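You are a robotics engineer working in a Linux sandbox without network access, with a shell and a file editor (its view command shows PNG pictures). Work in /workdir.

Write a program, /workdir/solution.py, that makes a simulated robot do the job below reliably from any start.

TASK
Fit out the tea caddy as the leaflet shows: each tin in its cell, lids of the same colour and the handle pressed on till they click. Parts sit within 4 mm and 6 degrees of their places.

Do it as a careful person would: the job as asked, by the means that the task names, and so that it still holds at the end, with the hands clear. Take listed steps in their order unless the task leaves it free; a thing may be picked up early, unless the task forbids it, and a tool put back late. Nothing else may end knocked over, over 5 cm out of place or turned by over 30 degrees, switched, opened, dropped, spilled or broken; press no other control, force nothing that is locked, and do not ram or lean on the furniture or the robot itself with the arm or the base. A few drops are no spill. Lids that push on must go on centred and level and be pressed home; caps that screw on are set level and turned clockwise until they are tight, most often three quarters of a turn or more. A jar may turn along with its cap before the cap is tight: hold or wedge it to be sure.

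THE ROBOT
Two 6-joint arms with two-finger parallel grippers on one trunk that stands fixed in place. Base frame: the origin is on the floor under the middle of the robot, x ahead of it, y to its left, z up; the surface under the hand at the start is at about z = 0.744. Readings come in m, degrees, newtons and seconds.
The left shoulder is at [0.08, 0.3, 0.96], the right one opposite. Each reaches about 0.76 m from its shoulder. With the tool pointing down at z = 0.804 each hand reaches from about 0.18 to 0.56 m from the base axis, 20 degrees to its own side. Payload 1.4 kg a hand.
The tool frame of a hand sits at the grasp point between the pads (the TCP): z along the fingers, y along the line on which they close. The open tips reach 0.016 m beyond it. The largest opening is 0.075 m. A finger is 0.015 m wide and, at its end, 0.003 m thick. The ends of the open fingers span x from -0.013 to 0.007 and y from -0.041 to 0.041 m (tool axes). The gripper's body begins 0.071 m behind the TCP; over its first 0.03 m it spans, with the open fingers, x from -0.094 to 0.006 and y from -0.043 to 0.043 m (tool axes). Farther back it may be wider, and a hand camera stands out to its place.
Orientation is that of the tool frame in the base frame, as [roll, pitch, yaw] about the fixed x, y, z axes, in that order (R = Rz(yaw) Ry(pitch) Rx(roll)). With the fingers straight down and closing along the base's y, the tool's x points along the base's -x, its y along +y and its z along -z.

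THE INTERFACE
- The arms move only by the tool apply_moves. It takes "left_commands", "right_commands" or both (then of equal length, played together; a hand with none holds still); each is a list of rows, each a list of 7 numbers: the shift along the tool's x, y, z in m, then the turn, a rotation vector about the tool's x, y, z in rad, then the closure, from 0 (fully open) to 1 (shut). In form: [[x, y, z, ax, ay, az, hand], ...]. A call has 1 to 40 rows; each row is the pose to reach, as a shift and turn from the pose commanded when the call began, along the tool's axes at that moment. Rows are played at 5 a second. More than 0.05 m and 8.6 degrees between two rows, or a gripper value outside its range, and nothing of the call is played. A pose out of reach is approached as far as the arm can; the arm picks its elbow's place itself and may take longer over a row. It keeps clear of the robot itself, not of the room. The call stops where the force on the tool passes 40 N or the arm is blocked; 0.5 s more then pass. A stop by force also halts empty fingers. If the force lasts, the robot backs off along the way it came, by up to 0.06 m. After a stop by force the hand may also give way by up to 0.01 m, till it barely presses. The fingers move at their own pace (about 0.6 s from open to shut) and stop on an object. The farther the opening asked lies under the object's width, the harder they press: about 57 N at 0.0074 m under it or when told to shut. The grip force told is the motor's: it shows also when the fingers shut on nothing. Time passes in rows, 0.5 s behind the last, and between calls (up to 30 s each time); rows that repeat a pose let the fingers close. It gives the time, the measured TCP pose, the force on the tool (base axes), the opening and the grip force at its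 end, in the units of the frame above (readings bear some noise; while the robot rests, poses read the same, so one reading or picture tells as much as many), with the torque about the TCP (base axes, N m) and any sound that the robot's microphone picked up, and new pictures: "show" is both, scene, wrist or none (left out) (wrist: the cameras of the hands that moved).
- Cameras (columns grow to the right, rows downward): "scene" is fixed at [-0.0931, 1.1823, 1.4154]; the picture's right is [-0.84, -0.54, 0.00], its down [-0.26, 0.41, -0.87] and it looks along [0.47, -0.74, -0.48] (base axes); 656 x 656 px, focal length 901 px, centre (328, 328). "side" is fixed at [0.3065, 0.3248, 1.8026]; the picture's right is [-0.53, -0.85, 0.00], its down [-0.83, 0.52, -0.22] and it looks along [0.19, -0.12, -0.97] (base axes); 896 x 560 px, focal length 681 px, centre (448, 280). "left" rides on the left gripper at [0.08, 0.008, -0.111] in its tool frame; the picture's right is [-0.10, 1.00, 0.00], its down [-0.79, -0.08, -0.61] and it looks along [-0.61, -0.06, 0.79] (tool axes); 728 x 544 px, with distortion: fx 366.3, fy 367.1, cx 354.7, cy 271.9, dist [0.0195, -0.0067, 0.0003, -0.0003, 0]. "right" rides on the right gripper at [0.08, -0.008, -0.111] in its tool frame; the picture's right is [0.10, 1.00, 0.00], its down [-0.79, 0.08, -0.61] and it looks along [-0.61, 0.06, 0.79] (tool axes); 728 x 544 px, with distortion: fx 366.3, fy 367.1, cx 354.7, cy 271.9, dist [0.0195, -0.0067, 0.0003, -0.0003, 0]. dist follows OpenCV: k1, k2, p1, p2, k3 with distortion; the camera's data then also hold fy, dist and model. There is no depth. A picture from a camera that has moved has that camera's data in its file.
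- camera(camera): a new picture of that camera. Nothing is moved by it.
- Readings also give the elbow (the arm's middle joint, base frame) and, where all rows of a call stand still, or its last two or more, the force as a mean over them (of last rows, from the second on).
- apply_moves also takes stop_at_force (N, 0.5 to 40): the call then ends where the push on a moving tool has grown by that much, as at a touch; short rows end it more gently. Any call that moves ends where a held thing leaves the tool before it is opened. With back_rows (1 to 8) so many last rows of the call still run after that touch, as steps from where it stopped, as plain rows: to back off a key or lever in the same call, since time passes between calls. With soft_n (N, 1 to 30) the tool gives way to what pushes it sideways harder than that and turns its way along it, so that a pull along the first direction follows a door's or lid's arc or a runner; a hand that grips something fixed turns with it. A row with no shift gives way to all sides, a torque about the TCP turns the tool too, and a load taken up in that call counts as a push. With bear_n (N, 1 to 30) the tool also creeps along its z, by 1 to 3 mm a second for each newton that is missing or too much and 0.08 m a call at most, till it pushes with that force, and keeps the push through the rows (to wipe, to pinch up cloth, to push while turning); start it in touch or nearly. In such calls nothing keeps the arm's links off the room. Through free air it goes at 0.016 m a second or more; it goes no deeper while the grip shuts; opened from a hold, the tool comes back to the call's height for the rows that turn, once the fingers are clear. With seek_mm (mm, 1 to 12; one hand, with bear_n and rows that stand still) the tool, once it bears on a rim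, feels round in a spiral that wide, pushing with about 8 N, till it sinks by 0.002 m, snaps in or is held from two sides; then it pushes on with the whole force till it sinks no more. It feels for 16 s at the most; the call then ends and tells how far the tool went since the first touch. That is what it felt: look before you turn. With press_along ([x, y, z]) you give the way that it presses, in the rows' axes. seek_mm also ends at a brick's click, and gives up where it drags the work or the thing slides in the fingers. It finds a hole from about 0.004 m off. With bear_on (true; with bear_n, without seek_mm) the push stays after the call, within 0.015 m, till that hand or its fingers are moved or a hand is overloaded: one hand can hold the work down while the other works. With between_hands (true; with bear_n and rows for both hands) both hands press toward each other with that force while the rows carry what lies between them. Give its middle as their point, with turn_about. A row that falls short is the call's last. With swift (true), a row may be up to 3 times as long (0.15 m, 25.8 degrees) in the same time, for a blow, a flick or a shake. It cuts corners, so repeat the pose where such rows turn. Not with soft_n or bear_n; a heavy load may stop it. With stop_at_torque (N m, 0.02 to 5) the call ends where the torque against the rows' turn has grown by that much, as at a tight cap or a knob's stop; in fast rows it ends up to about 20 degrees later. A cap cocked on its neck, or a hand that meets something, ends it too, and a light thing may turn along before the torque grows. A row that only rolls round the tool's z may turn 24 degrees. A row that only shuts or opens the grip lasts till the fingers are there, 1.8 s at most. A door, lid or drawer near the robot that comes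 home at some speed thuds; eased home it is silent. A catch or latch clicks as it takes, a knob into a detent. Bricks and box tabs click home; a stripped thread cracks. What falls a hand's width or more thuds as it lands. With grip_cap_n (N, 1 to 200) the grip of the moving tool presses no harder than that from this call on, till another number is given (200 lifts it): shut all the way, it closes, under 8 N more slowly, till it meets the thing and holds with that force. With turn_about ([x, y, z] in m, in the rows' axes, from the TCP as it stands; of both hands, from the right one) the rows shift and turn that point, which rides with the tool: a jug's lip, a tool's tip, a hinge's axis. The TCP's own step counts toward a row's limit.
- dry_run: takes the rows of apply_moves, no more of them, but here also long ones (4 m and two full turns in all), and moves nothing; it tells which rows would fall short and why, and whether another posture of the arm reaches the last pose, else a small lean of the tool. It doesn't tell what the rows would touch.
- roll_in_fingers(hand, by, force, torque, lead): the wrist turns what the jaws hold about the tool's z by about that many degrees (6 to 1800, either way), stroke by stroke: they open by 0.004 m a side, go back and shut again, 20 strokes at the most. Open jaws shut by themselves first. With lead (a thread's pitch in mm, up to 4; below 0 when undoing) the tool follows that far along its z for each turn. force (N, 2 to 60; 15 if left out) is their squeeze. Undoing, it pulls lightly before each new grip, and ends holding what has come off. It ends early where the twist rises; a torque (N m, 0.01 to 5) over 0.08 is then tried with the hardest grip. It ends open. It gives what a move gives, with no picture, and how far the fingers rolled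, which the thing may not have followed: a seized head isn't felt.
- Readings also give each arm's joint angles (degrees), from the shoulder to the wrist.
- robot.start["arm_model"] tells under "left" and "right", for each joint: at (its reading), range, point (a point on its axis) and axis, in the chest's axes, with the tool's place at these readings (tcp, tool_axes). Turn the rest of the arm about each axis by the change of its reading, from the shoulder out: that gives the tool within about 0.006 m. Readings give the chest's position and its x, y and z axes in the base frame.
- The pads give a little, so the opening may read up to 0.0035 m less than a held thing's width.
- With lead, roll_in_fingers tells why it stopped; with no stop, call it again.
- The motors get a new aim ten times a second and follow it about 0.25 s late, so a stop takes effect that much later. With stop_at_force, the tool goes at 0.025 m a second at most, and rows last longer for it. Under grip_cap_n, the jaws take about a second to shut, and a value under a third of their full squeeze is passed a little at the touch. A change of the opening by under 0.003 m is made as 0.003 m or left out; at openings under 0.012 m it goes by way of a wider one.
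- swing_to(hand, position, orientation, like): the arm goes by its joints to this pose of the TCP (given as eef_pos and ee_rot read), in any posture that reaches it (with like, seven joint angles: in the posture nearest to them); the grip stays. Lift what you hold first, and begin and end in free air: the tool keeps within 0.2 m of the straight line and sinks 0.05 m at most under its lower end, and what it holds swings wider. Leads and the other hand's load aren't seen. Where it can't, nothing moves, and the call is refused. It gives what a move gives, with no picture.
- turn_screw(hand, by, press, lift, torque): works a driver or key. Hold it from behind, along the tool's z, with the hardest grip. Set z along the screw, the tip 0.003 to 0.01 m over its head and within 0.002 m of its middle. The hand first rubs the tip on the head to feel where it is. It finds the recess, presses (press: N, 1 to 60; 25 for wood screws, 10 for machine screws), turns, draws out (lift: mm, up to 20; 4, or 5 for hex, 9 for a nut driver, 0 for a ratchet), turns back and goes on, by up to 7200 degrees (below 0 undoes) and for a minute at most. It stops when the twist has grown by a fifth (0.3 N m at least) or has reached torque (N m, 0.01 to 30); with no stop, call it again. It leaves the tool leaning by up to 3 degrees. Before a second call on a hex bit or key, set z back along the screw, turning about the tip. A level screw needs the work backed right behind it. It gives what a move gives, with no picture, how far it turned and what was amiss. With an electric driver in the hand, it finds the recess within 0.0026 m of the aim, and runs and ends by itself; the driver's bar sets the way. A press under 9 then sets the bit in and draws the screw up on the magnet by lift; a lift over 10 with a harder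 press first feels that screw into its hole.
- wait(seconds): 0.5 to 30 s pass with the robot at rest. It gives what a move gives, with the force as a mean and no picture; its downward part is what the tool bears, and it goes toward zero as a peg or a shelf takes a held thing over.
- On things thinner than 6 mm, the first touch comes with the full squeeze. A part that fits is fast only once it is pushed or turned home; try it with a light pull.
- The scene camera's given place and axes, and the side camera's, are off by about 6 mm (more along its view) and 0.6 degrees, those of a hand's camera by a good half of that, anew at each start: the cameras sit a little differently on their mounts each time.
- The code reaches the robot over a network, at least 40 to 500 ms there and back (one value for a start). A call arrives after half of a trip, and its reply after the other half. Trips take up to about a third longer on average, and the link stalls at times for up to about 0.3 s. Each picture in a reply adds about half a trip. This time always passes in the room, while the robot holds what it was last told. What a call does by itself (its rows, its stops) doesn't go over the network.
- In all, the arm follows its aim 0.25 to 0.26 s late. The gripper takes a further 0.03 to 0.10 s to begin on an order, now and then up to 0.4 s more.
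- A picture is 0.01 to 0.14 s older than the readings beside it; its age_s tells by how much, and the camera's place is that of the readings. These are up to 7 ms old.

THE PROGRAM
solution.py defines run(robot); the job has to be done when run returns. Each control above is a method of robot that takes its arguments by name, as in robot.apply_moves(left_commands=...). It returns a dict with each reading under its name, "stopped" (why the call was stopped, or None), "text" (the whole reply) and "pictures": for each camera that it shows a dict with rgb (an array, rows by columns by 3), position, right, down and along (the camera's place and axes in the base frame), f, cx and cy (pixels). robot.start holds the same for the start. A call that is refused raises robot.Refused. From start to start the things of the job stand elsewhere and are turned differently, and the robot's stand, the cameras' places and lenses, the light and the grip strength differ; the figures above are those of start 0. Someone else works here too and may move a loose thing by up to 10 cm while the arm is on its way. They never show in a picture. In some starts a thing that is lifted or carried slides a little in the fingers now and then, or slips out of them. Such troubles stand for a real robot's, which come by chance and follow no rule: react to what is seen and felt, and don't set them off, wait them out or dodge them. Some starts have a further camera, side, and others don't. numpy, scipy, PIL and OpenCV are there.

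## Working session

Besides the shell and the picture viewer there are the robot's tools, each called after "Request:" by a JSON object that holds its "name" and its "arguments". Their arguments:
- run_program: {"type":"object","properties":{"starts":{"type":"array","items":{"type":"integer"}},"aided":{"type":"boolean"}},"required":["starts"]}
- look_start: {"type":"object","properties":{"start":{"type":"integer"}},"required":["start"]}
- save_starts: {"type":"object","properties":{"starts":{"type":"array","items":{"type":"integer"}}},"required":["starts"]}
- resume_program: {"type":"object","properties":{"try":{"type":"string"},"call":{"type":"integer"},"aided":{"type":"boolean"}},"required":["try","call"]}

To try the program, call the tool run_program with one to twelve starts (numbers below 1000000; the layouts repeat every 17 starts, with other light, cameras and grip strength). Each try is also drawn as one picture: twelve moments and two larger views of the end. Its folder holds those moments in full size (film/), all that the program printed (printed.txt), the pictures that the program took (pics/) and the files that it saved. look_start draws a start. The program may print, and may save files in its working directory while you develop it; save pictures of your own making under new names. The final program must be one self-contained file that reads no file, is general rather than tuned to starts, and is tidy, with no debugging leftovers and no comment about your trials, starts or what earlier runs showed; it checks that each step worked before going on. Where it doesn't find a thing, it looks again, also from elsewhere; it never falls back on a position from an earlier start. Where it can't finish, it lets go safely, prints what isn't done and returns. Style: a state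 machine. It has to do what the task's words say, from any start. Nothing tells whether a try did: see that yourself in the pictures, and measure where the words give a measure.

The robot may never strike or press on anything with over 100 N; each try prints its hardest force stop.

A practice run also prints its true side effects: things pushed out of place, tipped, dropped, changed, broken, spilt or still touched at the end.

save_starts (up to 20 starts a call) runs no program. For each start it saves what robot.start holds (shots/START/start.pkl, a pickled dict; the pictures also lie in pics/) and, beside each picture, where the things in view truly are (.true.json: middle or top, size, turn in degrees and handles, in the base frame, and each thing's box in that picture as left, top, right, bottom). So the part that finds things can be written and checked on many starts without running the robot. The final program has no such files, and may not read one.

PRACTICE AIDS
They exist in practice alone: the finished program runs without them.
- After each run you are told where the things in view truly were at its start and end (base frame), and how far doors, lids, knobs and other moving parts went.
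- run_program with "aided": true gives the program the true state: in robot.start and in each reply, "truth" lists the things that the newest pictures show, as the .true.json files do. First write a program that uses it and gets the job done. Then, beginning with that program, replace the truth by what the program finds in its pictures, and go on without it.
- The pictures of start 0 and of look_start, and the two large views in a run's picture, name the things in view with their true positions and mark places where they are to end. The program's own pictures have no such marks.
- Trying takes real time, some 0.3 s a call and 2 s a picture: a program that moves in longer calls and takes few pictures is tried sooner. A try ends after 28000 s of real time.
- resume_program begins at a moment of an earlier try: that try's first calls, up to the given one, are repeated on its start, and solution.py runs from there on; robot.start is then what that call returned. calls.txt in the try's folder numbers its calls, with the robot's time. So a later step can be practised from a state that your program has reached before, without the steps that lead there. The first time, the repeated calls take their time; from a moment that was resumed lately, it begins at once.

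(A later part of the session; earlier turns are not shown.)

View /workdir/v/lay.png

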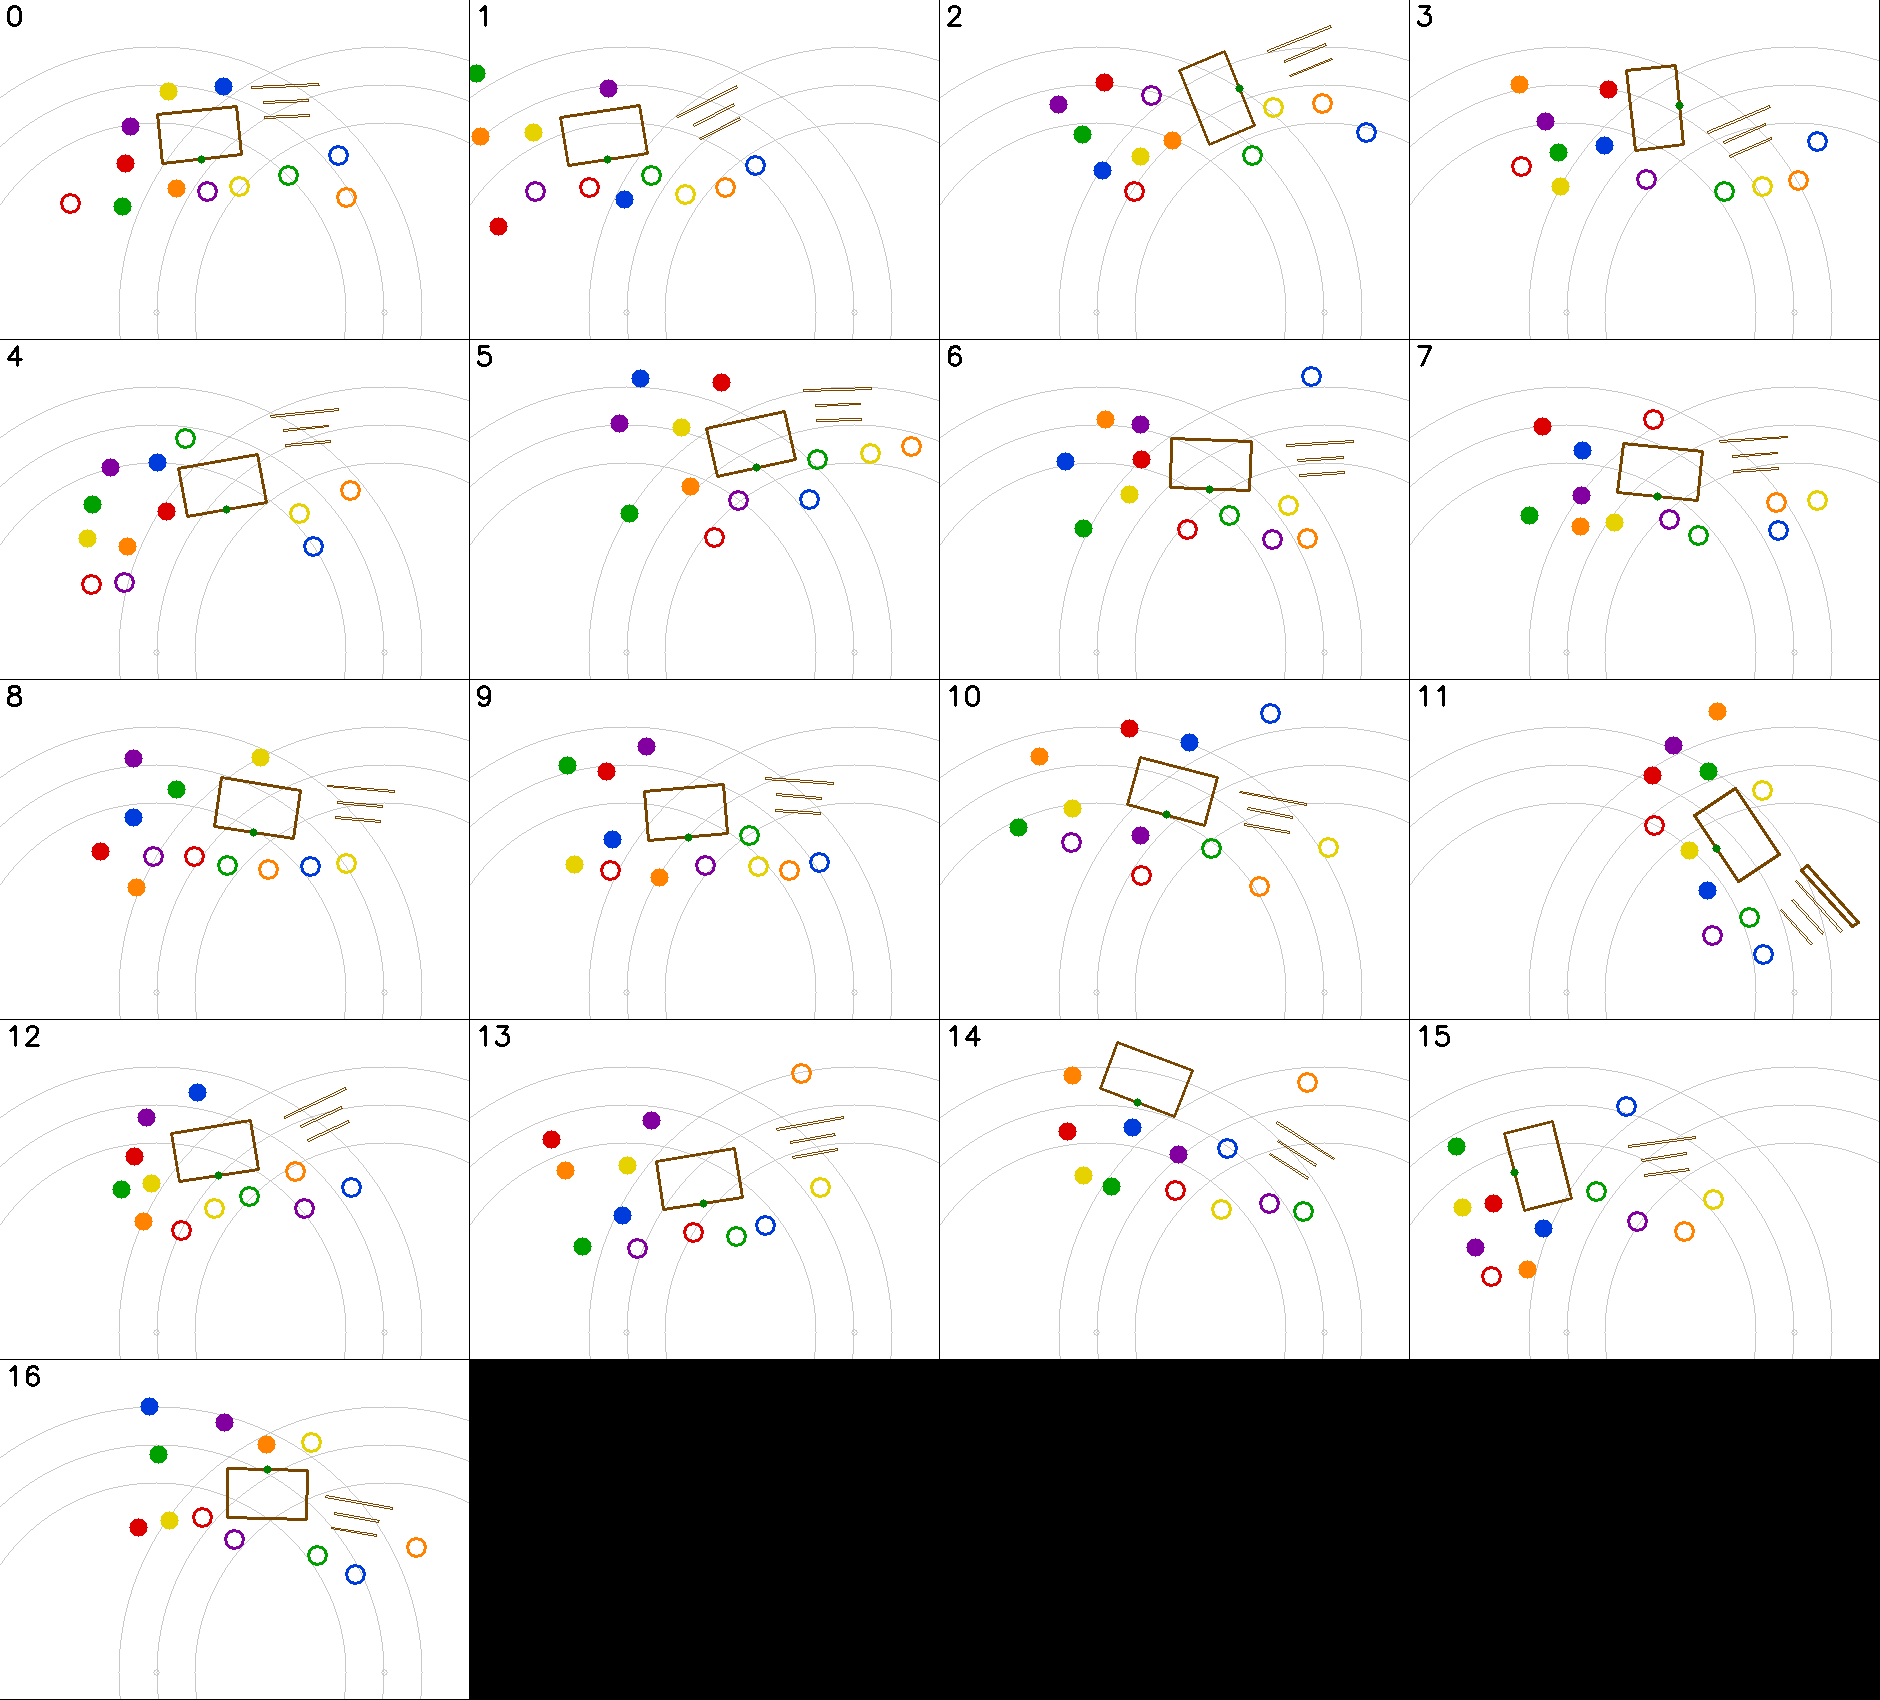

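```bash
cd /workdir && ls -la src dev && cat src/a_geometry.py src/b_shapes.py
```

```text
dev:
total 64
drwxr-xr-x  2 agent agent 4096 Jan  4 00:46 .
drwxr-xr-x 10 agent agent 4096 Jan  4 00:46 ..
-rw-r--r--  1 agent agent 1709 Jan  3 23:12 base0.py
-rw-r--r--  1 agent agent 3846 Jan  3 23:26 base1.py
-rw-r--r--  1 agent agent 2644 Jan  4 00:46 fake.py
-rw-r--r--  1 agent agent 1372 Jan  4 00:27 fit.py
-rw-r--r--  1 agent agent  533 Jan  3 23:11 kin0.py
-rw-r--r--  1 agent agent 1061 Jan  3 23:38 lay.py
-rw-r--r--  1 agent agent 2168 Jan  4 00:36 lib.py
-rwxr-xr-x  1 agent agent  118 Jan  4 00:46 mk.sh
-rw-r--r--  1 agent agent 1619 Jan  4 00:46 tail.py
-rw-r--r--  1 agent agent 1621 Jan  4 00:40 tfind.py
-rw-r--r--  1 agent agent 1380 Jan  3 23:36 util.py
-rw-r--r--  1 agent agent 5658 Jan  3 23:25 vis0.py
-rw-r--r--  1 agent agent 2666 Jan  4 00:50 x1.py

src:
total 88
drwxr-xr-x  2 agent agent  4096 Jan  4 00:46 .
drwxr-xr-x 10 agent agent  4096 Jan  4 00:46 ..
-rw-r--r--  1 agent agent  6380 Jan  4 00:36 a_geometry.py
-rw-r--r--  1 agent agent  9824 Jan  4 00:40 b_shapes.py
-rw-r--r--  1 agent agent  5450 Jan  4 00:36 c_picture.py
-rw-r--r--  1 agent agent 13705 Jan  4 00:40 d_world.py
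-rw-r--r--  1 agent agent 10366 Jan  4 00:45 e_lookout.py
-rw-r--r--  1 agent agent  6401 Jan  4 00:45 f_arms.py
-rw-r--r--  1 agent agent  9726 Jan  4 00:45 g_planner.py
-rw-r--r--  1 agent agent  2043 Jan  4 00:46 j_job.py
"""Fit out a tea caddy: dividers, six tins, their lids and the handle.

The hand cameras find the things and, by fitting their edges, calibrate the arms as the work goes
on. A planner picks hands and grips on a height map of the table, and a state machine carries out
and checks each step. Lengths are in millimetres, angles in radians, poses are 4 x 4 matrices.
"""
from copy import deepcopy
from dataclasses import dataclass
from functools import cached_property
from itertools import product

import cv2
import numpy as np
from numpy.linalg import inv, norm, solve
from scipy.spatial import ConvexHull
from scipy.spatial.transform import Rotation

DEG = np.pi / 180
SIDES = (-1, 1)
HANDS = ("left", "right")
OTHER = {"left": "right", "right": "left"}
RANDOM = np.random.default_rng(0)


# ---------------------------------------------------------------- geometry

def shift(x=0.0, y=0.0, z=0.0):
    offset = np.stack(np.broadcast_arrays(x, y, z), -1)
    pose = np.tile(np.eye(4), offset.shape[:-1] + (1, 1))
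    pose[..., :3, 3] = offset
    return pose


def turn(axis, angle):
    i, j = {"x": (1, 2), "y": (2, 0), "z": (0, 1)}[axis]
    pose = np.tile(np.eye(4), np.shape(angle) + (1, 1))
    pose[..., i, i] = pose[..., j, j] = np.cos(angle)
    pose[..., j, i] = np.sin(angle)
    pose[..., i, j] = -np.sin(angle)
    return pose


def to_pose(vector):
    """The pose for a shift followed by a rotation vector."""
    vector = np.array(vector, float)
    pose = shift(*vector[..., :3].T)
    pose[..., :3, :3] = Rotation.from_rotvec(vector[..., 3:]).as_matrix()
    return pose


def to_vector(pose):
    return np.concatenate([pose[..., :3, 3], Rotation.from_matrix(pose[..., :3, :3]).as_rotvec()], -1)


def rotate(pose, vectors):
    return vectors @ np.swapaxes(pose[..., :3, :3], -1, -2)


def carry(pose, points):
    return rotate(pose, np.asarray(points, float)) + pose[..., None, :3, 3]


def adjoint(pose):
    """Takes a small motion from a pose's own axes to those of its parent."""
    matrix = np.zeros((6, 6))
    matrix[:3, :3] = matrix[3:, 3:] = pose[:3, :3]
    matrix[:3, 3:] = np.cross(pose[:3, 3], pose[:3, :3].T).T
    return matrix


def unit(vectors):
    return vectors / (norm(vectors, axis=-1, keepdims=True) + 1e-12)


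def heading(pose):
    return np.arctan2(pose[1, 0], pose[0, 0])


def lean(pose):
    return np.arccos(np.clip(pose[..., 2, 2], -1, 1))


def upright(pose):
    return shift(*pose[:3, 3]) @ turn("z", heading(pose))


def grid(*axes):
    return np.stack(np.meshgrid(*axes, indexing="ij"), -1).reshape(-1, len(axes)).astype(float)


# ---------------------------------------------------------------- the arms' kinematics

SHOULDER = {"left": np.array([60.0, 300.0, 960.0]), "right": np.array([60.0, -300.0, 960.0])}
UPPER_ARM, FOREARM, FOREARM_BEND = 264.0, np.hypot(245, 60), np.arctan2(245, 60)
JOINTS = (((0, 0, 0), "z", 1), ((20, 0, 0), "y", 1), ((0, 0, UPPER_ARM), "y", 1),
          ((245, 0, 60), "y", 1), ((74, 0, 0), "z", -1), ((0, 0, 0), "x", 1))
FLANGE = shift(166.3, 0, -44) @ turn("y", 90 * DEG)
LOWEST = np.array([-120, -80, -72, -85, -85, -114]) * DEG
HIGHEST = np.array([120, 112, 80, 85, 85, 114]) * DEG


def links(hand, joints):
    """The poses of the six joints and of the tool."""
    pose, poses = shift(*SHOULDER[hand]), []
    for k, (offset, axis, sign) in enumerate(JOINTS):
        pose = pose @ shift(*offset) @ turn(axis, sign * joints[..., k])
        poses.append(pose)
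    return poses + [pose @ FLANGE]


def forward(hand, joints):
    return links(hand, joints)[-1]


def jacobian(hand, joints):
    """The tool's motion, in its own axes, for each joint's turn."""
    *poses, tool = links(hand, joints)
    return np.array([sign * adjoint(inv(tool) @ pose)[:, 3 + "xyz".index(axis)]
                     for pose, (_, axis, sign) in zip(poses, JOINTS)]).T


def bend(out, up):
    """Shoulder and elbow angles that put the wrist so far out and up from the shoulder."""
    cosine = (out ** 2 + up ** 2 - UPPER_ARM ** 2 - FOREARM ** 2) / (2 * UPPER_ARM * FOREARM)
    elbow = np.arccos(np.clip(cosine, -1, 1))
    inner = np.arctan2(FOREARM * np.sin(elbow), UPPER_ARM + FOREARM * np.cos(elbow))
    return np.arctan2(out, up) - inner, elbow - FOREARM_BEND


def inverse(hand, tool):
    wrist = shift(*-SHOULDER[hand]) @ tool @ inv(FLANGE)
    swing = np.arctan2(wrist[..., 1, 3], wrist[..., 0, 3])
    wrist = turn("z", -swing) @ wrist
    yaw = -np.arcsin(np.clip(wrist[..., 1, 0], -1, 1))
    pitch = np.arctan2(-wrist[..., 2, 0], wrist[..., 0, 0])
    rest = turn("z", yaw) @ turn("y", -pitch) @ wrist
    roll = np.arctan2(rest[..., 2, 1], rest[..., 1, 1])
    shoulder, elbow = bend(wrist[..., 0, 3] - 20 - 74 * np.cos(pitch), wrist[..., 2, 3] + 74 * np.sin(pitch))
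    return np.stack([swing, shoulder, elbow, pitch - shoulder - elbow, yaw, roll], -1)


def leeway(joints):
    """How far the joints are from their nearest limit."""
    return np.minimum(joints - LOWEST, HIGHEST - joints).min(-1)


def raised(joints, height):
    """The posture with the hand lifted, and drawn in as far as the reach demands."""
    upper, fore = joints[1], joints[1] + joints[2] + FOREARM_BEND
    out = UPPER_ARM * np.sin(upper) + FOREARM * np.sin(fore)
    up = UPPER_ARM * np.cos(upper) + FOREARM * np.cos(fore)
    reach = max(np.hypot(out, up), 505)
    up = min(up + height, 480)
    shoulder, elbow = bend(min(out, np.sqrt(reach ** 2 - up ** 2)), up)
    lifted = np.r_[joints[0], shoulder, elbow, joints[1:4].sum() - shoulder - elbow, joints[4:]]
    return np.clip(lifted, np.minimum(LOWEST, joints), np.maximum(HIGHEST, joints))


def read_tool(reply, hand):
    tool = shift(*np.array(reply[hand + "_eef_pos"]) * 1000)
    tool[:3, :3] = Rotation.from_euler("xyz", reply[hand + "_ee_rot"], degrees=True).as_matrix()
    return tool


def read_joints(reply, hand):
    """Joint angles that agree best with the rounded readings of both joints and tool."""
    joints = (np.array(reply[hand + "_joint angles"])[[0, 1, 3, 4, 5, 6]] - [0, 0, 90, 0, 90, 0]) * DEG
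    if hand == "left":
        joints *= [-1, 1, 1, 1, -1, -1]
    scale = np.repeat([1, 1 / DEG], 3)
    error = to_vector(inv(forward(hand, joints)) @ read_tool(reply, hand)) * scale
    slopes = jacobian(hand, joints) * scale[:, None] * DEG
    return joints + solve(slopes.T @ slopes + np.eye(6), slopes.T @ error) * DEG


# ---------------------------------------------------------------- shapes

EDGE_SPACING = 4.0


class Shape:
    """Convex solids and what shows of them: lines, rings (radius, z), flanks (radius, z0, z1), spots of paint."""

    def __init__(self, solids, lines=(), rings=(), flanks=(), paint=None):
        self.solids = [np.array(solid, float) for solid in solids]
        self.lines, self.rings, self.flanks, self.paint = lines, rings, flanks, paint or {}
        corners = np.vstack(self.solids)
        self.low, self.high = corners.min(0), corners.max(0)
        self.middle = (self.low + self.high) / 2
        self.radius = norm(corners - self.middle, axis=1).max()

    @staticmethod
    def sample(lines):
        samples = [np.zeros((0, 6))]
        for start, end in np.array(lines, float).reshape(-1, 2, 3):
            count = max(1, int(norm(end - start) / EDGE_SPACING))
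            share = (np.arange(count)[:, None] + 0.5) / count
            samples.append(np.c_[start + share * (end - start), np.tile(unit(end - start), (count, 1))])
        return np.vstack(samples)

    @cached_property
    def fixed_edges(self):
        angle = np.arange(0, 360, 9) * DEG
        cos, sin, zero = np.cos(angle), np.sin(angle), 0 * angle
        return np.vstack([self.sample(self.lines)]
                         + [np.c_[radius * cos, radius * sin, z + zero, -sin, cos, zero] for radius, z in self.rings])

    def edges(self, eye):
        """Points and directions of the edges as seen from the eye."""
        lines = []
        for (radius, bottom, top), side in product(self.flanks, SIDES):
            if norm(eye[:2]) > radius:
                angle = np.arctan2(eye[1], eye[0]) + side * np.arccos(radius / norm(eye[:2]))
                lines.append([(radius * np.cos(angle), radius * np.sin(angle), z) for z in (bottom, top)])
        return np.vstack([self.fixed_edges, self.sample(lines)])

    @cached_property
    def faces(self):
        planes = [np.unique(ConvexHull(solid).equations.round(5), axis=0) for solid in self.solids]
        return np.vstack(planes), np.cumsum([0] + [len(p) for p in planes[:-1]])

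    def distance(self, points):
        planes, starts = self.faces
        return np.maximum.reduceat(points @ planes[:, :3].T + planes[:, 3], starts, axis=-1).min(-1)

    def hides(self, points, eye, margin):
        planes, starts = self.faces
        outside = points @ planes[:, :3].T + planes[:, 3] - margin
        rate = (eye - points) @ planes[:, :3].T + 1e-9
        crossing = -outside / rate
        enter = np.maximum.reduceat(np.where(rate < 0, crossing, 0), starts, axis=1)
        leave = np.minimum.reduceat(np.where(rate > 0, crossing, 1), starts, axis=1)
        return (np.maximum(enter, 0) < np.minimum(leave, 1)).any(1)


def box(x, y, z):
    """Corners of a box; a single number stands for a span to both sides of zero."""
    return grid(*[(-span, span) if np.isscalar(span) else span for span in (x, y, z)])


def wires(corners):
    corners = np.unique(corners, axis=0)
    return [(a, b) for k, a in enumerate(corners) for b in corners[:k] if (a != b).sum() == 1]


def drum(*rings):
    angles = np.arange(0, 360, 20) * DEG
    return np.array([(radius * np.cos(a), radius * np.sin(a), z) for radius, z in rings for a in angles])


RIM, FLOOR, PITCH = 44.0, 6.0, 59.2
RACK_TOP, RACK_FLOOR = 17.8, 5.0
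DIVIDER_HEIGHT, TIN_HEIGHT, LID_HEIGHT, GRIP_HEIGHT = 38.0, 71.1, 14.0, 101.2


def caddy_shape():
    length, width, inner_length, inner_width, groove, depth = 105.0, 64.5, 86.4, 56.9, 3.15, 3.5
    solids = [box(length, width, (0, FLOOR))]
    lines = wires(box(length, width, (0, RIM))) + wires(box(inner_length, inner_width, (FLOOR, FLOOR)))
    for side in SIDES:
        solids += [box(length, (side * inner_width, side * width), (0, RIM)),
                   box((side * inner_length, side * length), width, (0, RIM))]
        lines += wires(box((side * 96.0, side * 101.4), 8.8, (RIM, RIM)))
        along = [-inner_length, *(x * PITCH / 2 + dx * groove for x, dx in product(SIDES, SIDES)), inner_length]
        across = [-inner_width, -groove, groove, inner_width]
        for stops, inward in (([(x, side * inner_width, RIM) for x in along], (0, side * depth, 0)),
                              ([(side * inner_length, y, RIM) for y in across], (side * depth, 0, 0))):
            stops = np.array(stops)
            lines += [*stops.reshape(-1, 2, 3), *(stops[1:-1] + inward).reshape(-1, 2, 3)]
            lines += [(stop, (*stop[:2], FLOOR)) for stop in stops[1:-1]]
    return Shape(solids, lines, paint={"wood": grid(range(-96, 97, 32), range(-60, 61, 30), [RIM])})


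def rack_shape():
    plate = box(108.1, (-95.9, 56.2), (0, RACK_TOP))
    paint = {"wood": grid(range(-54, 55, 18), (-80, -40, 0), [RACK_FLOOR + DIVIDER_HEIGHT]),
             "dark": np.vstack([grid((-100, -80, 80, 100), range(-88, -20, 20), [RACK_TOP]),
                                grid(range(-60, 61, 30), [-90], [RACK_TOP])])}
    return Shape([plate], wires(plate) + wires(box(102, (31.3, 49.2), (RACK_TOP, RACK_TOP))), paint=paint)


def divider_shape(length, notches, web):
    """A board with notches at the given places; the web is the span of height that they leave."""
    stops = [-length, *(x + side * 3.1 for x, side in product(notches, SIDES)), length]
    spans = [web if k % 2 else (0, DIVIDER_HEIGHT) for k in range(len(stops) - 1)]
    lower, upper = ([(x, span[k]) for *ends, span in zip(stops, stops[1:], spans) for x in ends] for k in (0, 1))
    outline = [corner for corner in lower + upper[::-1] if (lower + upper).count(corner) == 1]
    lines = [((x0, y, z0), (x1, y, z1))
             for (x0, z0), (x1, z1) in zip(outline, outline[1:] + outline[:1]) for y in (-2.5, 2.5)]
    return Shape([box(ends, 2.5, span) for *ends, span in zip(stops, stops[1:], spans)],
                 lines + [((x, -2.5, z), (x, 2.5, z)) for x, z in outline],
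                 paint={"wood": grid(np.linspace(4 - length, length - 4, 6), (-2.5, 2.5), (4, 19, 34))})


def handle_shape():
    legs = [box((side * 96.7, side * 100.7), 8, (0, GRIP_HEIGHT + 2)) for side in SIDES]
    bar, grip = (box(x, y, (GRIP_HEIGHT - z, GRIP_HEIGHT + z)) for x, y, z in ((100.7, 8, 2), (49.3, 8.9, 6.4)))
    return Shape([*legs, bar, grip], [line for solid in (*legs, bar, grip) for line in wires(solid)],
                 paint={"brown": np.vstack([grid(range(-44, 45, 11), (-8.9, 8.9), [GRIP_HEIGHT]),
                                            grid(range(-44, 45, 11), [0], [GRIP_HEIGHT + 6.4])])})


def tin_shape(colour):
    body = drum((25.2, 0), (25.2, 60.5), (23.6, 61.6))
    neck = drum((23.6, 61.6), (23.6, 68), (22, TIN_HEIGHT))
    return Shape([body, neck], rings=[(25.2, 1), (25.2, 40.3), (25.2, 58.6), (23.6, 61.6), (21.75, TIN_HEIGHT)],
                 flanks=[(25.2, 1, 58)], paint={colour: drum((25.2, 6), (25.2, 20), (25.2, 34))})


def lid_shape(colour):
    return Shape([drum((25.7, 0), (25.7, 12.7), (24.3, LID_HEIGHT))], rings=[(25.7, -0.3), (25.7, 12.7)],
                 flanks=[(25.7, 0, 12)], paint={colour: drum((22, LID_HEIGHT), (12, LID_HEIGHT), (25.7, 7))})


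def gripper_shape(opening):
    """A finger's corners are given as x, the distance behind the pad's face, and z."""
    tip, knee, hip = (7.05, 2.85, 15.9), (7.15, 7.6, -11.15), (7.5, 25.1, -53.9)
    heel, ankle, root = (-3.85, 0, 15.9), (-16.65, 0, 2.1), (-50.05, 2.25, -35)
    waist = [knee, (7, 0, -11), (-28, 1, -11), (-28, 7, -11)]
    pieces = [[tip, (7, 0, 15.9), heel, (-3.85, 2.8, 15.9), ankle, *waist],
              [*waist, root, hip, (7, 2, -54), (-68, 3, -54), (-68, 25, -54)]]
    outline = np.array([(tip, knee), (knee, hip), ((7.05, 0, 15.9), heel), (heel, ankle), (ankle, root)])
    solids = [box((-96, 6), 43, (-84, -66)), drum((29, -84), (29, -195)) - (44, 0, 0)]
    lines = []
    for side in SIDES:
        solids += [(np.array(piece) + (0, opening / 2, 0)) * (1, side, 1)
                   for piece in (*pieces, box((-96, 7.4), (2, 25), (-68, -54)))]
        lines += list((outline + (0, opening / 2, 0)) * (1, side, 1))
    return Shape(solids + [box((-96, 7.4), opening / 2 + 3, (-70, -62))], lines)


ARM_SPHERES = ((1, (0, 0, 130), 50), (2, (0, 0, 0), 55), (2, (55, 0, 45), 50), (2, (120, 0, 55), 42),
               (2, (185, 0, 60), 42), (3, (0, 0, 0), 48), (3, (74, 0, 0), 42), (3, (74, 0, 68), 40),
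               (6, (-44, 0, -110), 40), (6, (30, 0, -122), 22), (6, (88, 0, -120), 25))
HAND_SPHERES = ((6, (0, 0, -5), 42), *((6, (x, y, -60), 42) for x in (-20, -70) for y in (-30, 30)))


def spheres(hand, joints, table):
    """Centres and radii of spheres that are given by link, place and radius."""
    poses = links(hand, joints)
    return (np.concatenate([carry(poses[link], [place]) for link, place, _ in table], -2),
            np.array([radius for *_, radius in table]))


# ---------------------------------------------------------------- the parts, as the leaflet shows them

CELLS = dict(zip(("green", "red", "yellow", "blue", "orange", "purple"),
                 grid((PITCH / 2, -PITCH / 2), (-PITCH, 0, PITCH))[:, ::-1]))
DIVIDERS = ("long divider", "first short divider", "second short divider")
TINS = tuple(colour + " tin" for colour in CELLS)
LIDS = tuple(colour + " lid" for colour in CELLS)
RACKED = dict(zip((*DIVIDERS, "handle"), (0, -40, -80, 40)))
SHAPES = {"caddy": caddy_shape(), "rack": rack_shape(),
          **{colour + " lid": lid_shape(colour) for colour in CELLS},
          **{colour + " tin": tin_shape(colour) for colour in CELLS},
          DIVIDERS[0]: divider_shape(89.0, (-PITCH / 2, PITCH / 2), (0, 18.2)),
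          **{name: divider_shape(59.4, (0,), (19.9, DIVIDER_HEIGHT)) for name in DIVIDERS[1:]},
          "handle": handle_shape()}
LABEL = grid(range(-12, 13, 3), [-66], range(13, 32, 3))
```

```bash
cd /workdir && cat src/c_picture.py src/d_world.py
```

```text
# ---------------------------------------------------------------- pictures

COLOURS = {"red": ((-20, 11), (0.3, 1)), "orange": ((13, 31), (0.45, 1)), "yellow": ((39, 65), (0.4, 1)),
           "green": ((100, 175), (0.25, 1)), "blue": ((212, 234), (0.45, 1)), "purple": ((242, 305), (0.24, 1)),
           "wood": ((26, 48), (0.3, 0.8)), "brown": ((0, 30), (0.2, 0.75))}


class Picture:
    """A camera's picture and its lens."""

    def __init__(self, name, data):
        self.camera, self.hand = name + " camera", name if name in HANDS else None
        self.rgb = np.asarray(data["rgb"], np.uint8)
        self.size = np.array(self.rgb.shape[1::-1])
        self.focal = np.array([data["f"], data.get("fy", data["f"])])
        self.centre = np.array([data["cx"], data["cy"]]) - 0.5
        self.distortion = np.array(data.get("dist", np.zeros(5)), float)
        self.told_pose = shift(*np.array(data["position"]) * 1000)
        axes = np.array([data["right"], data["down"], data["along"]]).T
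        self.told_pose[:3, :3] = Rotation.from_matrix(axes).as_matrix()

    def project(self, points):
        k1, k2, p1, p2, k3 = self.distortion
        depth = np.maximum(points[..., 2], 1)
        x, y = points[..., 0] / depth, points[..., 1] / depth
        r = np.minimum(x * x + y * y, 2.5)
        gain = 1 + r * (k1 + r * (k2 + r * k3)) + np.clip(2 * p1 * y + 2 * p2 * x, -0.1, 0.1)
        return np.stack([x * gain + p2 * r, y * gain + p1 * r], -1) * self.focal + self.centre

    def rays(self, pixels):
        matrix = np.array([[self.focal[0], 0, self.centre[0]], [0, self.focal[1], self.centre[1]], [0, 0, 1]])
        flat = cv2.undistortPoints(np.array(pixels, float).reshape(-1, 1, 2), matrix, self.distortion)[:, 0]
        return np.c_[flat, np.ones(len(flat))]

    def shows(self, points):
        pixels = self.project(points)
        return (points[..., 2] > 20) & ((pixels > 4) & (pixels < self.size - 5)).all(-1)

    @staticmethod
    def read(image, pixels):
        return cv2.remap(image, pixels.astype(np.float32), None, cv2.INTER_LINEAR, borderMode=cv2.BORDER_REPLICATE)

    @cached_property
    def light(self):
        return cv2.GaussianBlur((self.rgb / np.float32(255)) ** 2, (0, 0), 0.7)

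    @cached_property
    def slopes(self):
        """The colour gradient's tensor at four scales."""
        image, levels = cv2.GaussianBlur(self.rgb.astype(np.float32), (0, 0), 0.7), []
        for _ in range(4):
            across, down = (cv2.Sobel(image, cv2.CV_32F, *order, scale=1 / 8) for order in ((1, 0), (0, 1)))
            levels.append(np.dstack([np.einsum("ijk,ijk->ij", a, b)
                                     for a, b in ((across, across), (across, down), (down, down))]))
            image = cv2.pyrDown(image)
        return levels

    @cached_property
    def hsv(self):
        return cv2.cvtColor(np.sqrt(self.light), cv2.COLOR_RGB2HSV)

    def has_colour(self, colour, pixels):
        """COLOURS gives the spans of hue and saturation."""
        column, row = np.clip(np.round(pixels), 0, self.size - 1).astype(int).T
        hue, saturation, value = self.hsv[row, column].T
        if colour == "dark":
            return (saturation < 0.35) & (value < 0.65 * np.percentile(self.hsv[::8, ::8, 2], 80))
        (first, last), (least, most) = COLOURS[colour]
        return ((hue - first) % 360 <= last - first) & (saturation >= least) & (saturation <= most) & (value > 0.1)

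    def trace(self, pose, edges):
        """Where edges fall in the picture, their normals there and the pixels to a millimetre."""
        points = carry(pose, edges[:, :3])
        pixels = self.project(points)
        along = self.project(points + 0.1 * rotate(pose, edges[:, 3:])) - pixels
        return pixels, unit(along)[..., ::-1] * (1, -1), norm(along, axis=-1) * 10

    def support(self, pixels, normals, level):
        """From 0 to 1, how clearly the picture has an edge of that direction at each pixel."""
        xx, xy, yy = np.moveaxis(self.read(self.slopes[level], pixels / 2 ** level), -1, 0)
        u, v = normals[..., 0], normals[..., 1]
        over = np.abs(xx * u * u + 2 * xy * u * v + yy * v * v)
        contrast = np.maximum(np.sqrt(over) - 2 * np.sqrt(np.abs(xx + yy - over)), 0)
        return contrast / (contrast + 4)

    def nearest_edges(self, pixels, normals, reach):
        """The distance along each normal to the most likely edge, and that edge's contrast."""
        def profile(steps):
            spots = pixels[:, None] + steps[..., None] * normals[:, None]
            return sum(self.read(self.light, spots + k * normals[:, None, ::-1] * (1, -1)) for k in (-1.5, 0, 1.5)) / 3

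        steps = np.arange(-reach - 2, reach + 2.1, 0.5)
        shade = 255 * np.sqrt(profile(steps[None]))
        contrast = norm(shade[:, 4:] - shade[:, :-4], axis=2)
        peaks = contrast[:, 1:-1] * (contrast[:, 1:-1] >= np.maximum(contrast[:, 2:], contrast[:, :-2]))
        best = (peaks * np.exp(-0.5 * (steps[3:-3] / (0.7 * reach)) ** 2)).argmax(1)
        distance = steps[3:-3][best]
        for _ in range(2):
            light = profile(distance[:, None] + np.arange(-2, 3))
            slope = light[:, 2:] - light[:, :-2]
            before, at, after = (slope * slope[:, 1:2]).sum(2).T
            distance = distance + np.clip(0.5 * (before - after) / np.minimum(before - 2 * at + after, -1e-9), -0.6, 0.6)
        return distance, peaks[np.arange(len(best)), best]


# ---------------------------------------------------------------- what is where

def spread(x=0.0, y=0.0, z=0.0, roll=0.0, pitch=0.0, yaw=0.0):
    """The covariance for standard deviations in millimetres and degrees."""
    return np.diag(np.array([x, y, z, roll * DEG, pitch * DEG, yaw * DEG]) ** 2)


JOINT_OFFSET, OFFSET_DOUBT = np.array([[0, 0.26, 0, 0, 0, 0], [0.5, 0.35, 0.3, 2.5, 2, 2]]) * DEG
JOINT_SAG, SAG_DOUBT = np.array([[0, 0.35, -0.1, 2.26, 0, 0], [0, 0.25, 0.2, 0.45, 0, 0]]) * DEG
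BACKLASH, PLAY_DOUBT = np.array([[0.18, 0.05, 0.02, 0.05, 0.08, 0.07], [0.09, 0.05, 0.05, 0.09, 0.13, 0.07]]) * DEG
BASE_PITCH, BASE_DOUBT = -0.66 * DEG, spread(3, 3, 2.5, 0.25, 0.35)
BASE_PER_WRIST_OFFSET = 245.0
MODEL_ERROR = spread(0.12, 0.12, 0.12, 0.08, 0.08, 0.08)


@dataclass
class Body:
    parent: str
    pose: np.ndarray
    shape: Shape


@dataclass
class Match:
    """A shape fitted to a picture: its pose before the camera and how firmly the picture tells that."""
    score: float = 0.0
    share: float = 0.0
    surprise: float = 0.0
    pose: np.ndarray = None
    information: np.ndarray = None
    pull: np.ndarray = None


class World:
    """A Kalman filter over the arms' errors, the cameras' mounts and the poses of the things."""

    def __init__(self, stance):
        self.bodies, self.spans, self.values, self.covariance = {}, {}, {}, np.zeros((0, 0))
        self.stance = dict(stance)
        self.slack = {hand: np.zeros(6) for hand in HANDS}
        for hand in HANDS:
            for name, value, doubt in (("offset", JOINT_OFFSET, OFFSET_DOUBT), ("sag", JOINT_SAG, SAG_DOUBT),
                                       ("play", np.zeros(6), PLAY_DOUBT)):
                self.values[f"{hand} {name}"] = value.copy()
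                self.forget(f"{hand} {name}", np.diag(doubt ** 2))
            self.put(hand + " base", None, shift(*SHOULDER[hand]) @ turn("y", BASE_PITCH), BASE_DOUBT)
            self.put(hand + " gripper", hand, np.eye(4), spread(), gripper_shape(stance[hand][1]))
            coupling = np.eye(len(self.covariance))
            coupling[self.spans[hand + " base"].start, self.spans[hand + " offset"].start + 3] = BASE_PER_WRIST_OFFSET
            self.covariance = coupling @ self.covariance @ coupling.T

    def copy(self):
        return deepcopy(self, {id(body.shape): body.shape for body in self.bodies.values()})

    def forget(self, name, covariance):
        if name not in self.spans:
            self.spans[name] = slice(len(self.covariance), len(self.covariance) + 6)
            self.covariance = np.pad(self.covariance, (0, 6))
        span = self.spans[name]
        self.covariance[span] = self.covariance[:, span] = 0
        self.covariance[span, span] = covariance

    def loosen(self, name, covariance):
        self.covariance[self.spans[name], self.spans[name]] += covariance

    def put(self, name, parent, pose, covariance, shape=None):
        known = self.bodies.get(name)
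        self.bodies[name] = Body(parent, pose, shape or (known and known.shape))
        self.forget(name, covariance)

    def attach(self, name, parent):
        """Lets a body ride with another one from now on."""
        pose, slopes = self.relation(parent, name)
        change = np.eye(len(self.covariance))
        change[self.spans[name]] = slopes
        self.covariance = change @ self.covariance @ change.T
        self.bodies[name].parent, self.bodies[name].pose = parent, pose

    def take_stance(self, stance):
        """Follows the arms to their joint angles and openings; a joint's play is drawn anew as it turns."""
        for hand, (joints, opening) in stance.items():
            span = self.spans[hand + " play"]
            change = joints - self.stance[hand][0]
            kept = np.exp(-np.abs(change) / (2 * DEG))
            self.slack[hand] = np.clip(self.slack[hand] - change, -BACKLASH, BACKLASH)
            self.values[hand + " play"] *= kept
            self.covariance[span] *= kept[:, None]
            self.covariance[:, span] *= kept
            self.loosen(hand + " play", np.diag(PLAY_DOUBT ** 2 * (1 - kept ** 2)))
            if opening != self.stance[hand][1]:
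                self.bodies[hand + " gripper"].shape = gripper_shape(opening)
        self.stance = dict(stance)

    @staticmethod
    def levers(hand, joints):
        *poses, tool = links(hand, joints)
        outward = poses[0][..., :2, 0]
        weight = (tool @ shift(-44, 0, -100))[..., :2, 3]
        return np.stack([((weight - pose[..., :2, 3]) * outward).sum(-1) / 400 for pose in poses], -1)

    def joint_error(self, hand, joints):
        """What the true joint angles have beyond their readings."""
        offset, play, sag = (self.values[f"{hand} {name}"] for name in ("offset", "play", "sag"))
        return offset + play + self.slack[hand] + sag * self.levers(hand, joints)

    def base_error(self, hand):
        return self.bodies[hand + " base"].pose @ shift(*-SHOULDER[hand])

    def tool_at(self, hand, joints):
        """Where the tool truly is at these readings."""
        return self.base_error(hand) @ forward(hand, joints + self.joint_error(hand, joints))

    def joints_for(self, hand, tool):
        """The readings at which the tool truly has this pose."""
        true = inverse(hand, inv(self.base_error(hand)) @ tool)
        return true - self.joint_error(hand, true - self.joint_error(hand, true))

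    def locate(self, name):
        """A body's pose, and its motion in its own axes for a change of each unknown."""
        slopes = np.zeros((6, len(self.covariance)))
        if name is None:
            return np.eye(4), slopes
        if name in HANDS:
            joints = self.stance[name][0]
            true = joints + self.joint_error(name, joints)
            slopes[:, self.spans[name + " offset"]] = slopes[:, self.spans[name + " play"]] = arm = jacobian(name, true)
            slopes[:, self.spans[name + " sag"]] = arm * self.levers(name, joints)
            slopes[:, self.spans[name + " base"]] = adjoint(inv(forward(name, true)) @ shift(*SHOULDER[name]))
            return self.tool_at(name, joints), slopes
        body = self.bodies[name]
        parent, slopes = self.locate(body.parent)
        slopes = adjoint(inv(body.pose)) @ slopes
        slopes[:, self.spans[name]] += np.eye(6)
        return parent @ body.pose, slopes

    def pose(self, name):
        if name is None:
            return np.eye(4)
        if name in HANDS:
            return self.tool_at(name, self.stance[name][0])
        return self.pose(self.bodies[name].parent) @ self.bodies[name].pose

    def relation(self, frame, name):
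        (origin, origin_slopes), (pose, slopes) = self.locate(frame), self.locate(name)
        relative = inv(origin) @ pose
        return relative, slopes - adjoint(inv(relative)) @ origin_slopes

    def doubt(self, frame, name):
        slopes = self.relation(frame, name)[1]
        return slopes @ self.covariance @ slopes.T

    def clearance(self, points, names, limit):
        """The distance, up to a limit, from each point to the nearest of these bodies."""
        gaps = np.full(points.shape[:-1], float(limit))
        for name in names:
            shape, pose = self.bodies[name].shape, self.pose(name)
            corners = carry(pose, box(*zip(shape.low, shape.high)))
            near = ((points > corners.min(0) - limit) & (points < corners.max(0) + limit)).all(-1)
            if near.any():
                gaps[near] = np.minimum(gaps[near], shape.distance(carry(inv(pose), points[near])))
        return gaps

    def in_sight(self, picture, points, ignoring=None):
        """Which points lie in the picture with no body or arm before them."""
        camera = self.pose(picture.camera)
        eye, seen = camera[:3, 3], picture.shows(carry(inv(camera), points))
        sight, distance = unit(points - eye), norm(points - eye, axis=1, keepdims=True)
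        for hand in HANDS:
            if self.bodies[picture.camera].parent != hand:
                centres, radii = spheres(hand, self.stance[hand][0], ARM_SPHERES)
                nearest = eye + np.clip(sight @ (centres - eye).T, 0, distance)[..., None] * sight[:, None]
                seen &= (norm(nearest - centres, axis=2) > radii).all(1)
        for name, body in self.bodies.items():
            if body.shape and name != ignoring and seen.any():
                pose = self.pose(name)
                middle = carry(pose, [body.shape.middle])[0] - eye
                near = seen & (middle @ middle - (sight @ middle) ** 2 < (body.shape.radius + 2) ** 2)
                if near.any():
                    local = carry(inv(pose), np.vstack([eye, points[near]]))
                    seen[near] = ~body.shape.hides(local[1:], local[0], 1.0 if "gripper" in name else 0.3)
        return seen

    def visible_edges(self, picture, name, motion):
        """The edges in sight if the body had moved so, and their share of those that face the camera."""
        shape, pose = self.bodies[name].shape, self.pose(name) @ to_pose(motion)
        eye = (inv(pose) @ self.pose(picture.camera))[:3, 3]
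        edges = shape.edges(eye)
        edges = edges[~shape.hides(edges[:, :3], eye, -0.3)]
        seen = self.in_sight(picture, carry(pose, edges[:, :3]), name)
        return edges[seen], seen.sum() / max(len(seen), 1)

    def match(self, picture, name):
        """Fits a body to a picture within what is known of its pose."""
        pose, covariance = self.relation(picture.camera, name)[0], self.doubt(picture.camera, name) + MODEL_ERROR
        edges, share = self.visible_edges(picture, name, np.zeros(6))
        if len(edges) < 12:
            return Match(share=share)
        matches = [self.refine(picture, name, pose, covariance, motion)
                   for motion in likely_motions(picture, pose, covariance, edges)]
        return max(matches, key=lambda match: match.score - 0.002 * match.surprise)

    def refine(self, picture, name, pose, covariance, motion):
        edges, share = self.visible_edges(picture, name, motion)
        if len(edges) < 12:
            return Match(share=share)
        prior, nudges = inv(covariance), np.vstack([np.zeros(6), np.diag([1e-2] * 3 + [1e-4] * 3)])
        for reach in (5, 3, 2, 1.5):
            pixels, normals, scale = picture.trace(pose @ to_pose(motion), edges)
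            distance, contrast = picture.nearest_edges(pixels, normals, reach)
            length = np.minimum(scale * EDGE_SPACING / 5, 1)
            moved = picture.project(carry(pose @ to_pose(motion) @ to_pose(nudges), edges[:, :3]))
            slopes = ((moved[1:] - moved[0]) * normals).sum(-1).T / np.diag(nudges[1:])
            misfit = distance
            for _ in range(4):
                weights = length * np.clip((contrast - 5) / 25, 0, 1) / (1 + (2 * misfit / reach) ** 2) ** 2 / 0.6 ** 2
                information = slopes.T @ (slopes * weights[:, None])
                step = solve(information + prior, slopes.T @ (weights * distance) - prior @ motion)
                misfit = distance - slopes @ step
            motion = to_vector(to_pose(motion) @ to_pose(step))
        support = picture.support((pixels + distance[:, None] * normals)[None], normals[None], 0)[0]
        agreement = np.minimum(2.5 * support, 1) / (1 + misfit ** 4)
        score = (agreement * length).sum() / (length.sum() + 2)
        return Match(score, share, motion @ prior @ motion, pose @ to_pose(motion), information,
                     slopes.T @ (weights * misfit))

    def absorb(self, picture, name, match):
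        total = np.zeros(len(self.covariance))
        for _ in range(3):
            pose, slopes = self.relation(picture.camera, name)
            motion = to_vector(inv(pose) @ match.pose)
            shared = self.covariance @ slopes.T
            gain = shared @ inv(np.eye(6) + match.information @ (slopes @ shared + MODEL_ERROR))
            change = gain @ (match.information @ (motion + slopes @ total) + match.pull) - total
            total += change
            for key, value in self.values.items():
                value += change[self.spans[key]]
            for key, body in self.bodies.items():
                body.pose = body.pose @ to_pose(change[self.spans[key]])
            if norm(motion[:3]) < 2:
                break
        self.covariance -= gain @ match.information @ shared.T
        self.covariance = (self.covariance + self.covariance.T) / 2


def likely_motions(picture, pose, covariance, edges):
    """A coarse-to-fine search for the motions that bring a body's edges onto the picture's."""
    edges = edges[::1 + len(edges) // 130]
    root, prior = np.linalg.cholesky(covariance), inv(covariance)
    pixels = picture.project(carry(pose @ to_pose(np.vstack([np.zeros(6), root.T])), edges[:, :3]))
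    blur = np.sqrt(np.median(((pixels[1:] - pixels[0]) ** 2).sum((0, 2))))
    best, width = np.zeros((1, 6)), 1.3
    if blur < 1.5:
        return best
    top = int(np.clip(np.log2(blur / 1.5), 0, 3))
    for level in (top, *range(top, -1, -1)):
        motions = np.vstack([best, np.resize(best, (300, 6)) + width * RANDOM.normal(size=(300, 6)) @ root.T])
        pixels, normals, _ = picture.trace(pose @ to_pose(motions), edges)
        scores = picture.support(pixels, normals, level).mean(1) - 0.002 * (motions @ prior * motions).sum(1)
        kept = []
        while len(kept) < 8 and np.isfinite(scores.max()):
            kept.append(scores.argmax())
            scores[np.abs(pixels[:, ::8] - pixels[kept[-1], ::8]).mean((1, 2)) < 0.7 * 2 ** level] = -np.inf
        best, width = motions[kept], min(0.6, 1.5 * 2 ** level / blur)
    return np.vstack([best[:2], np.zeros(6)])
```

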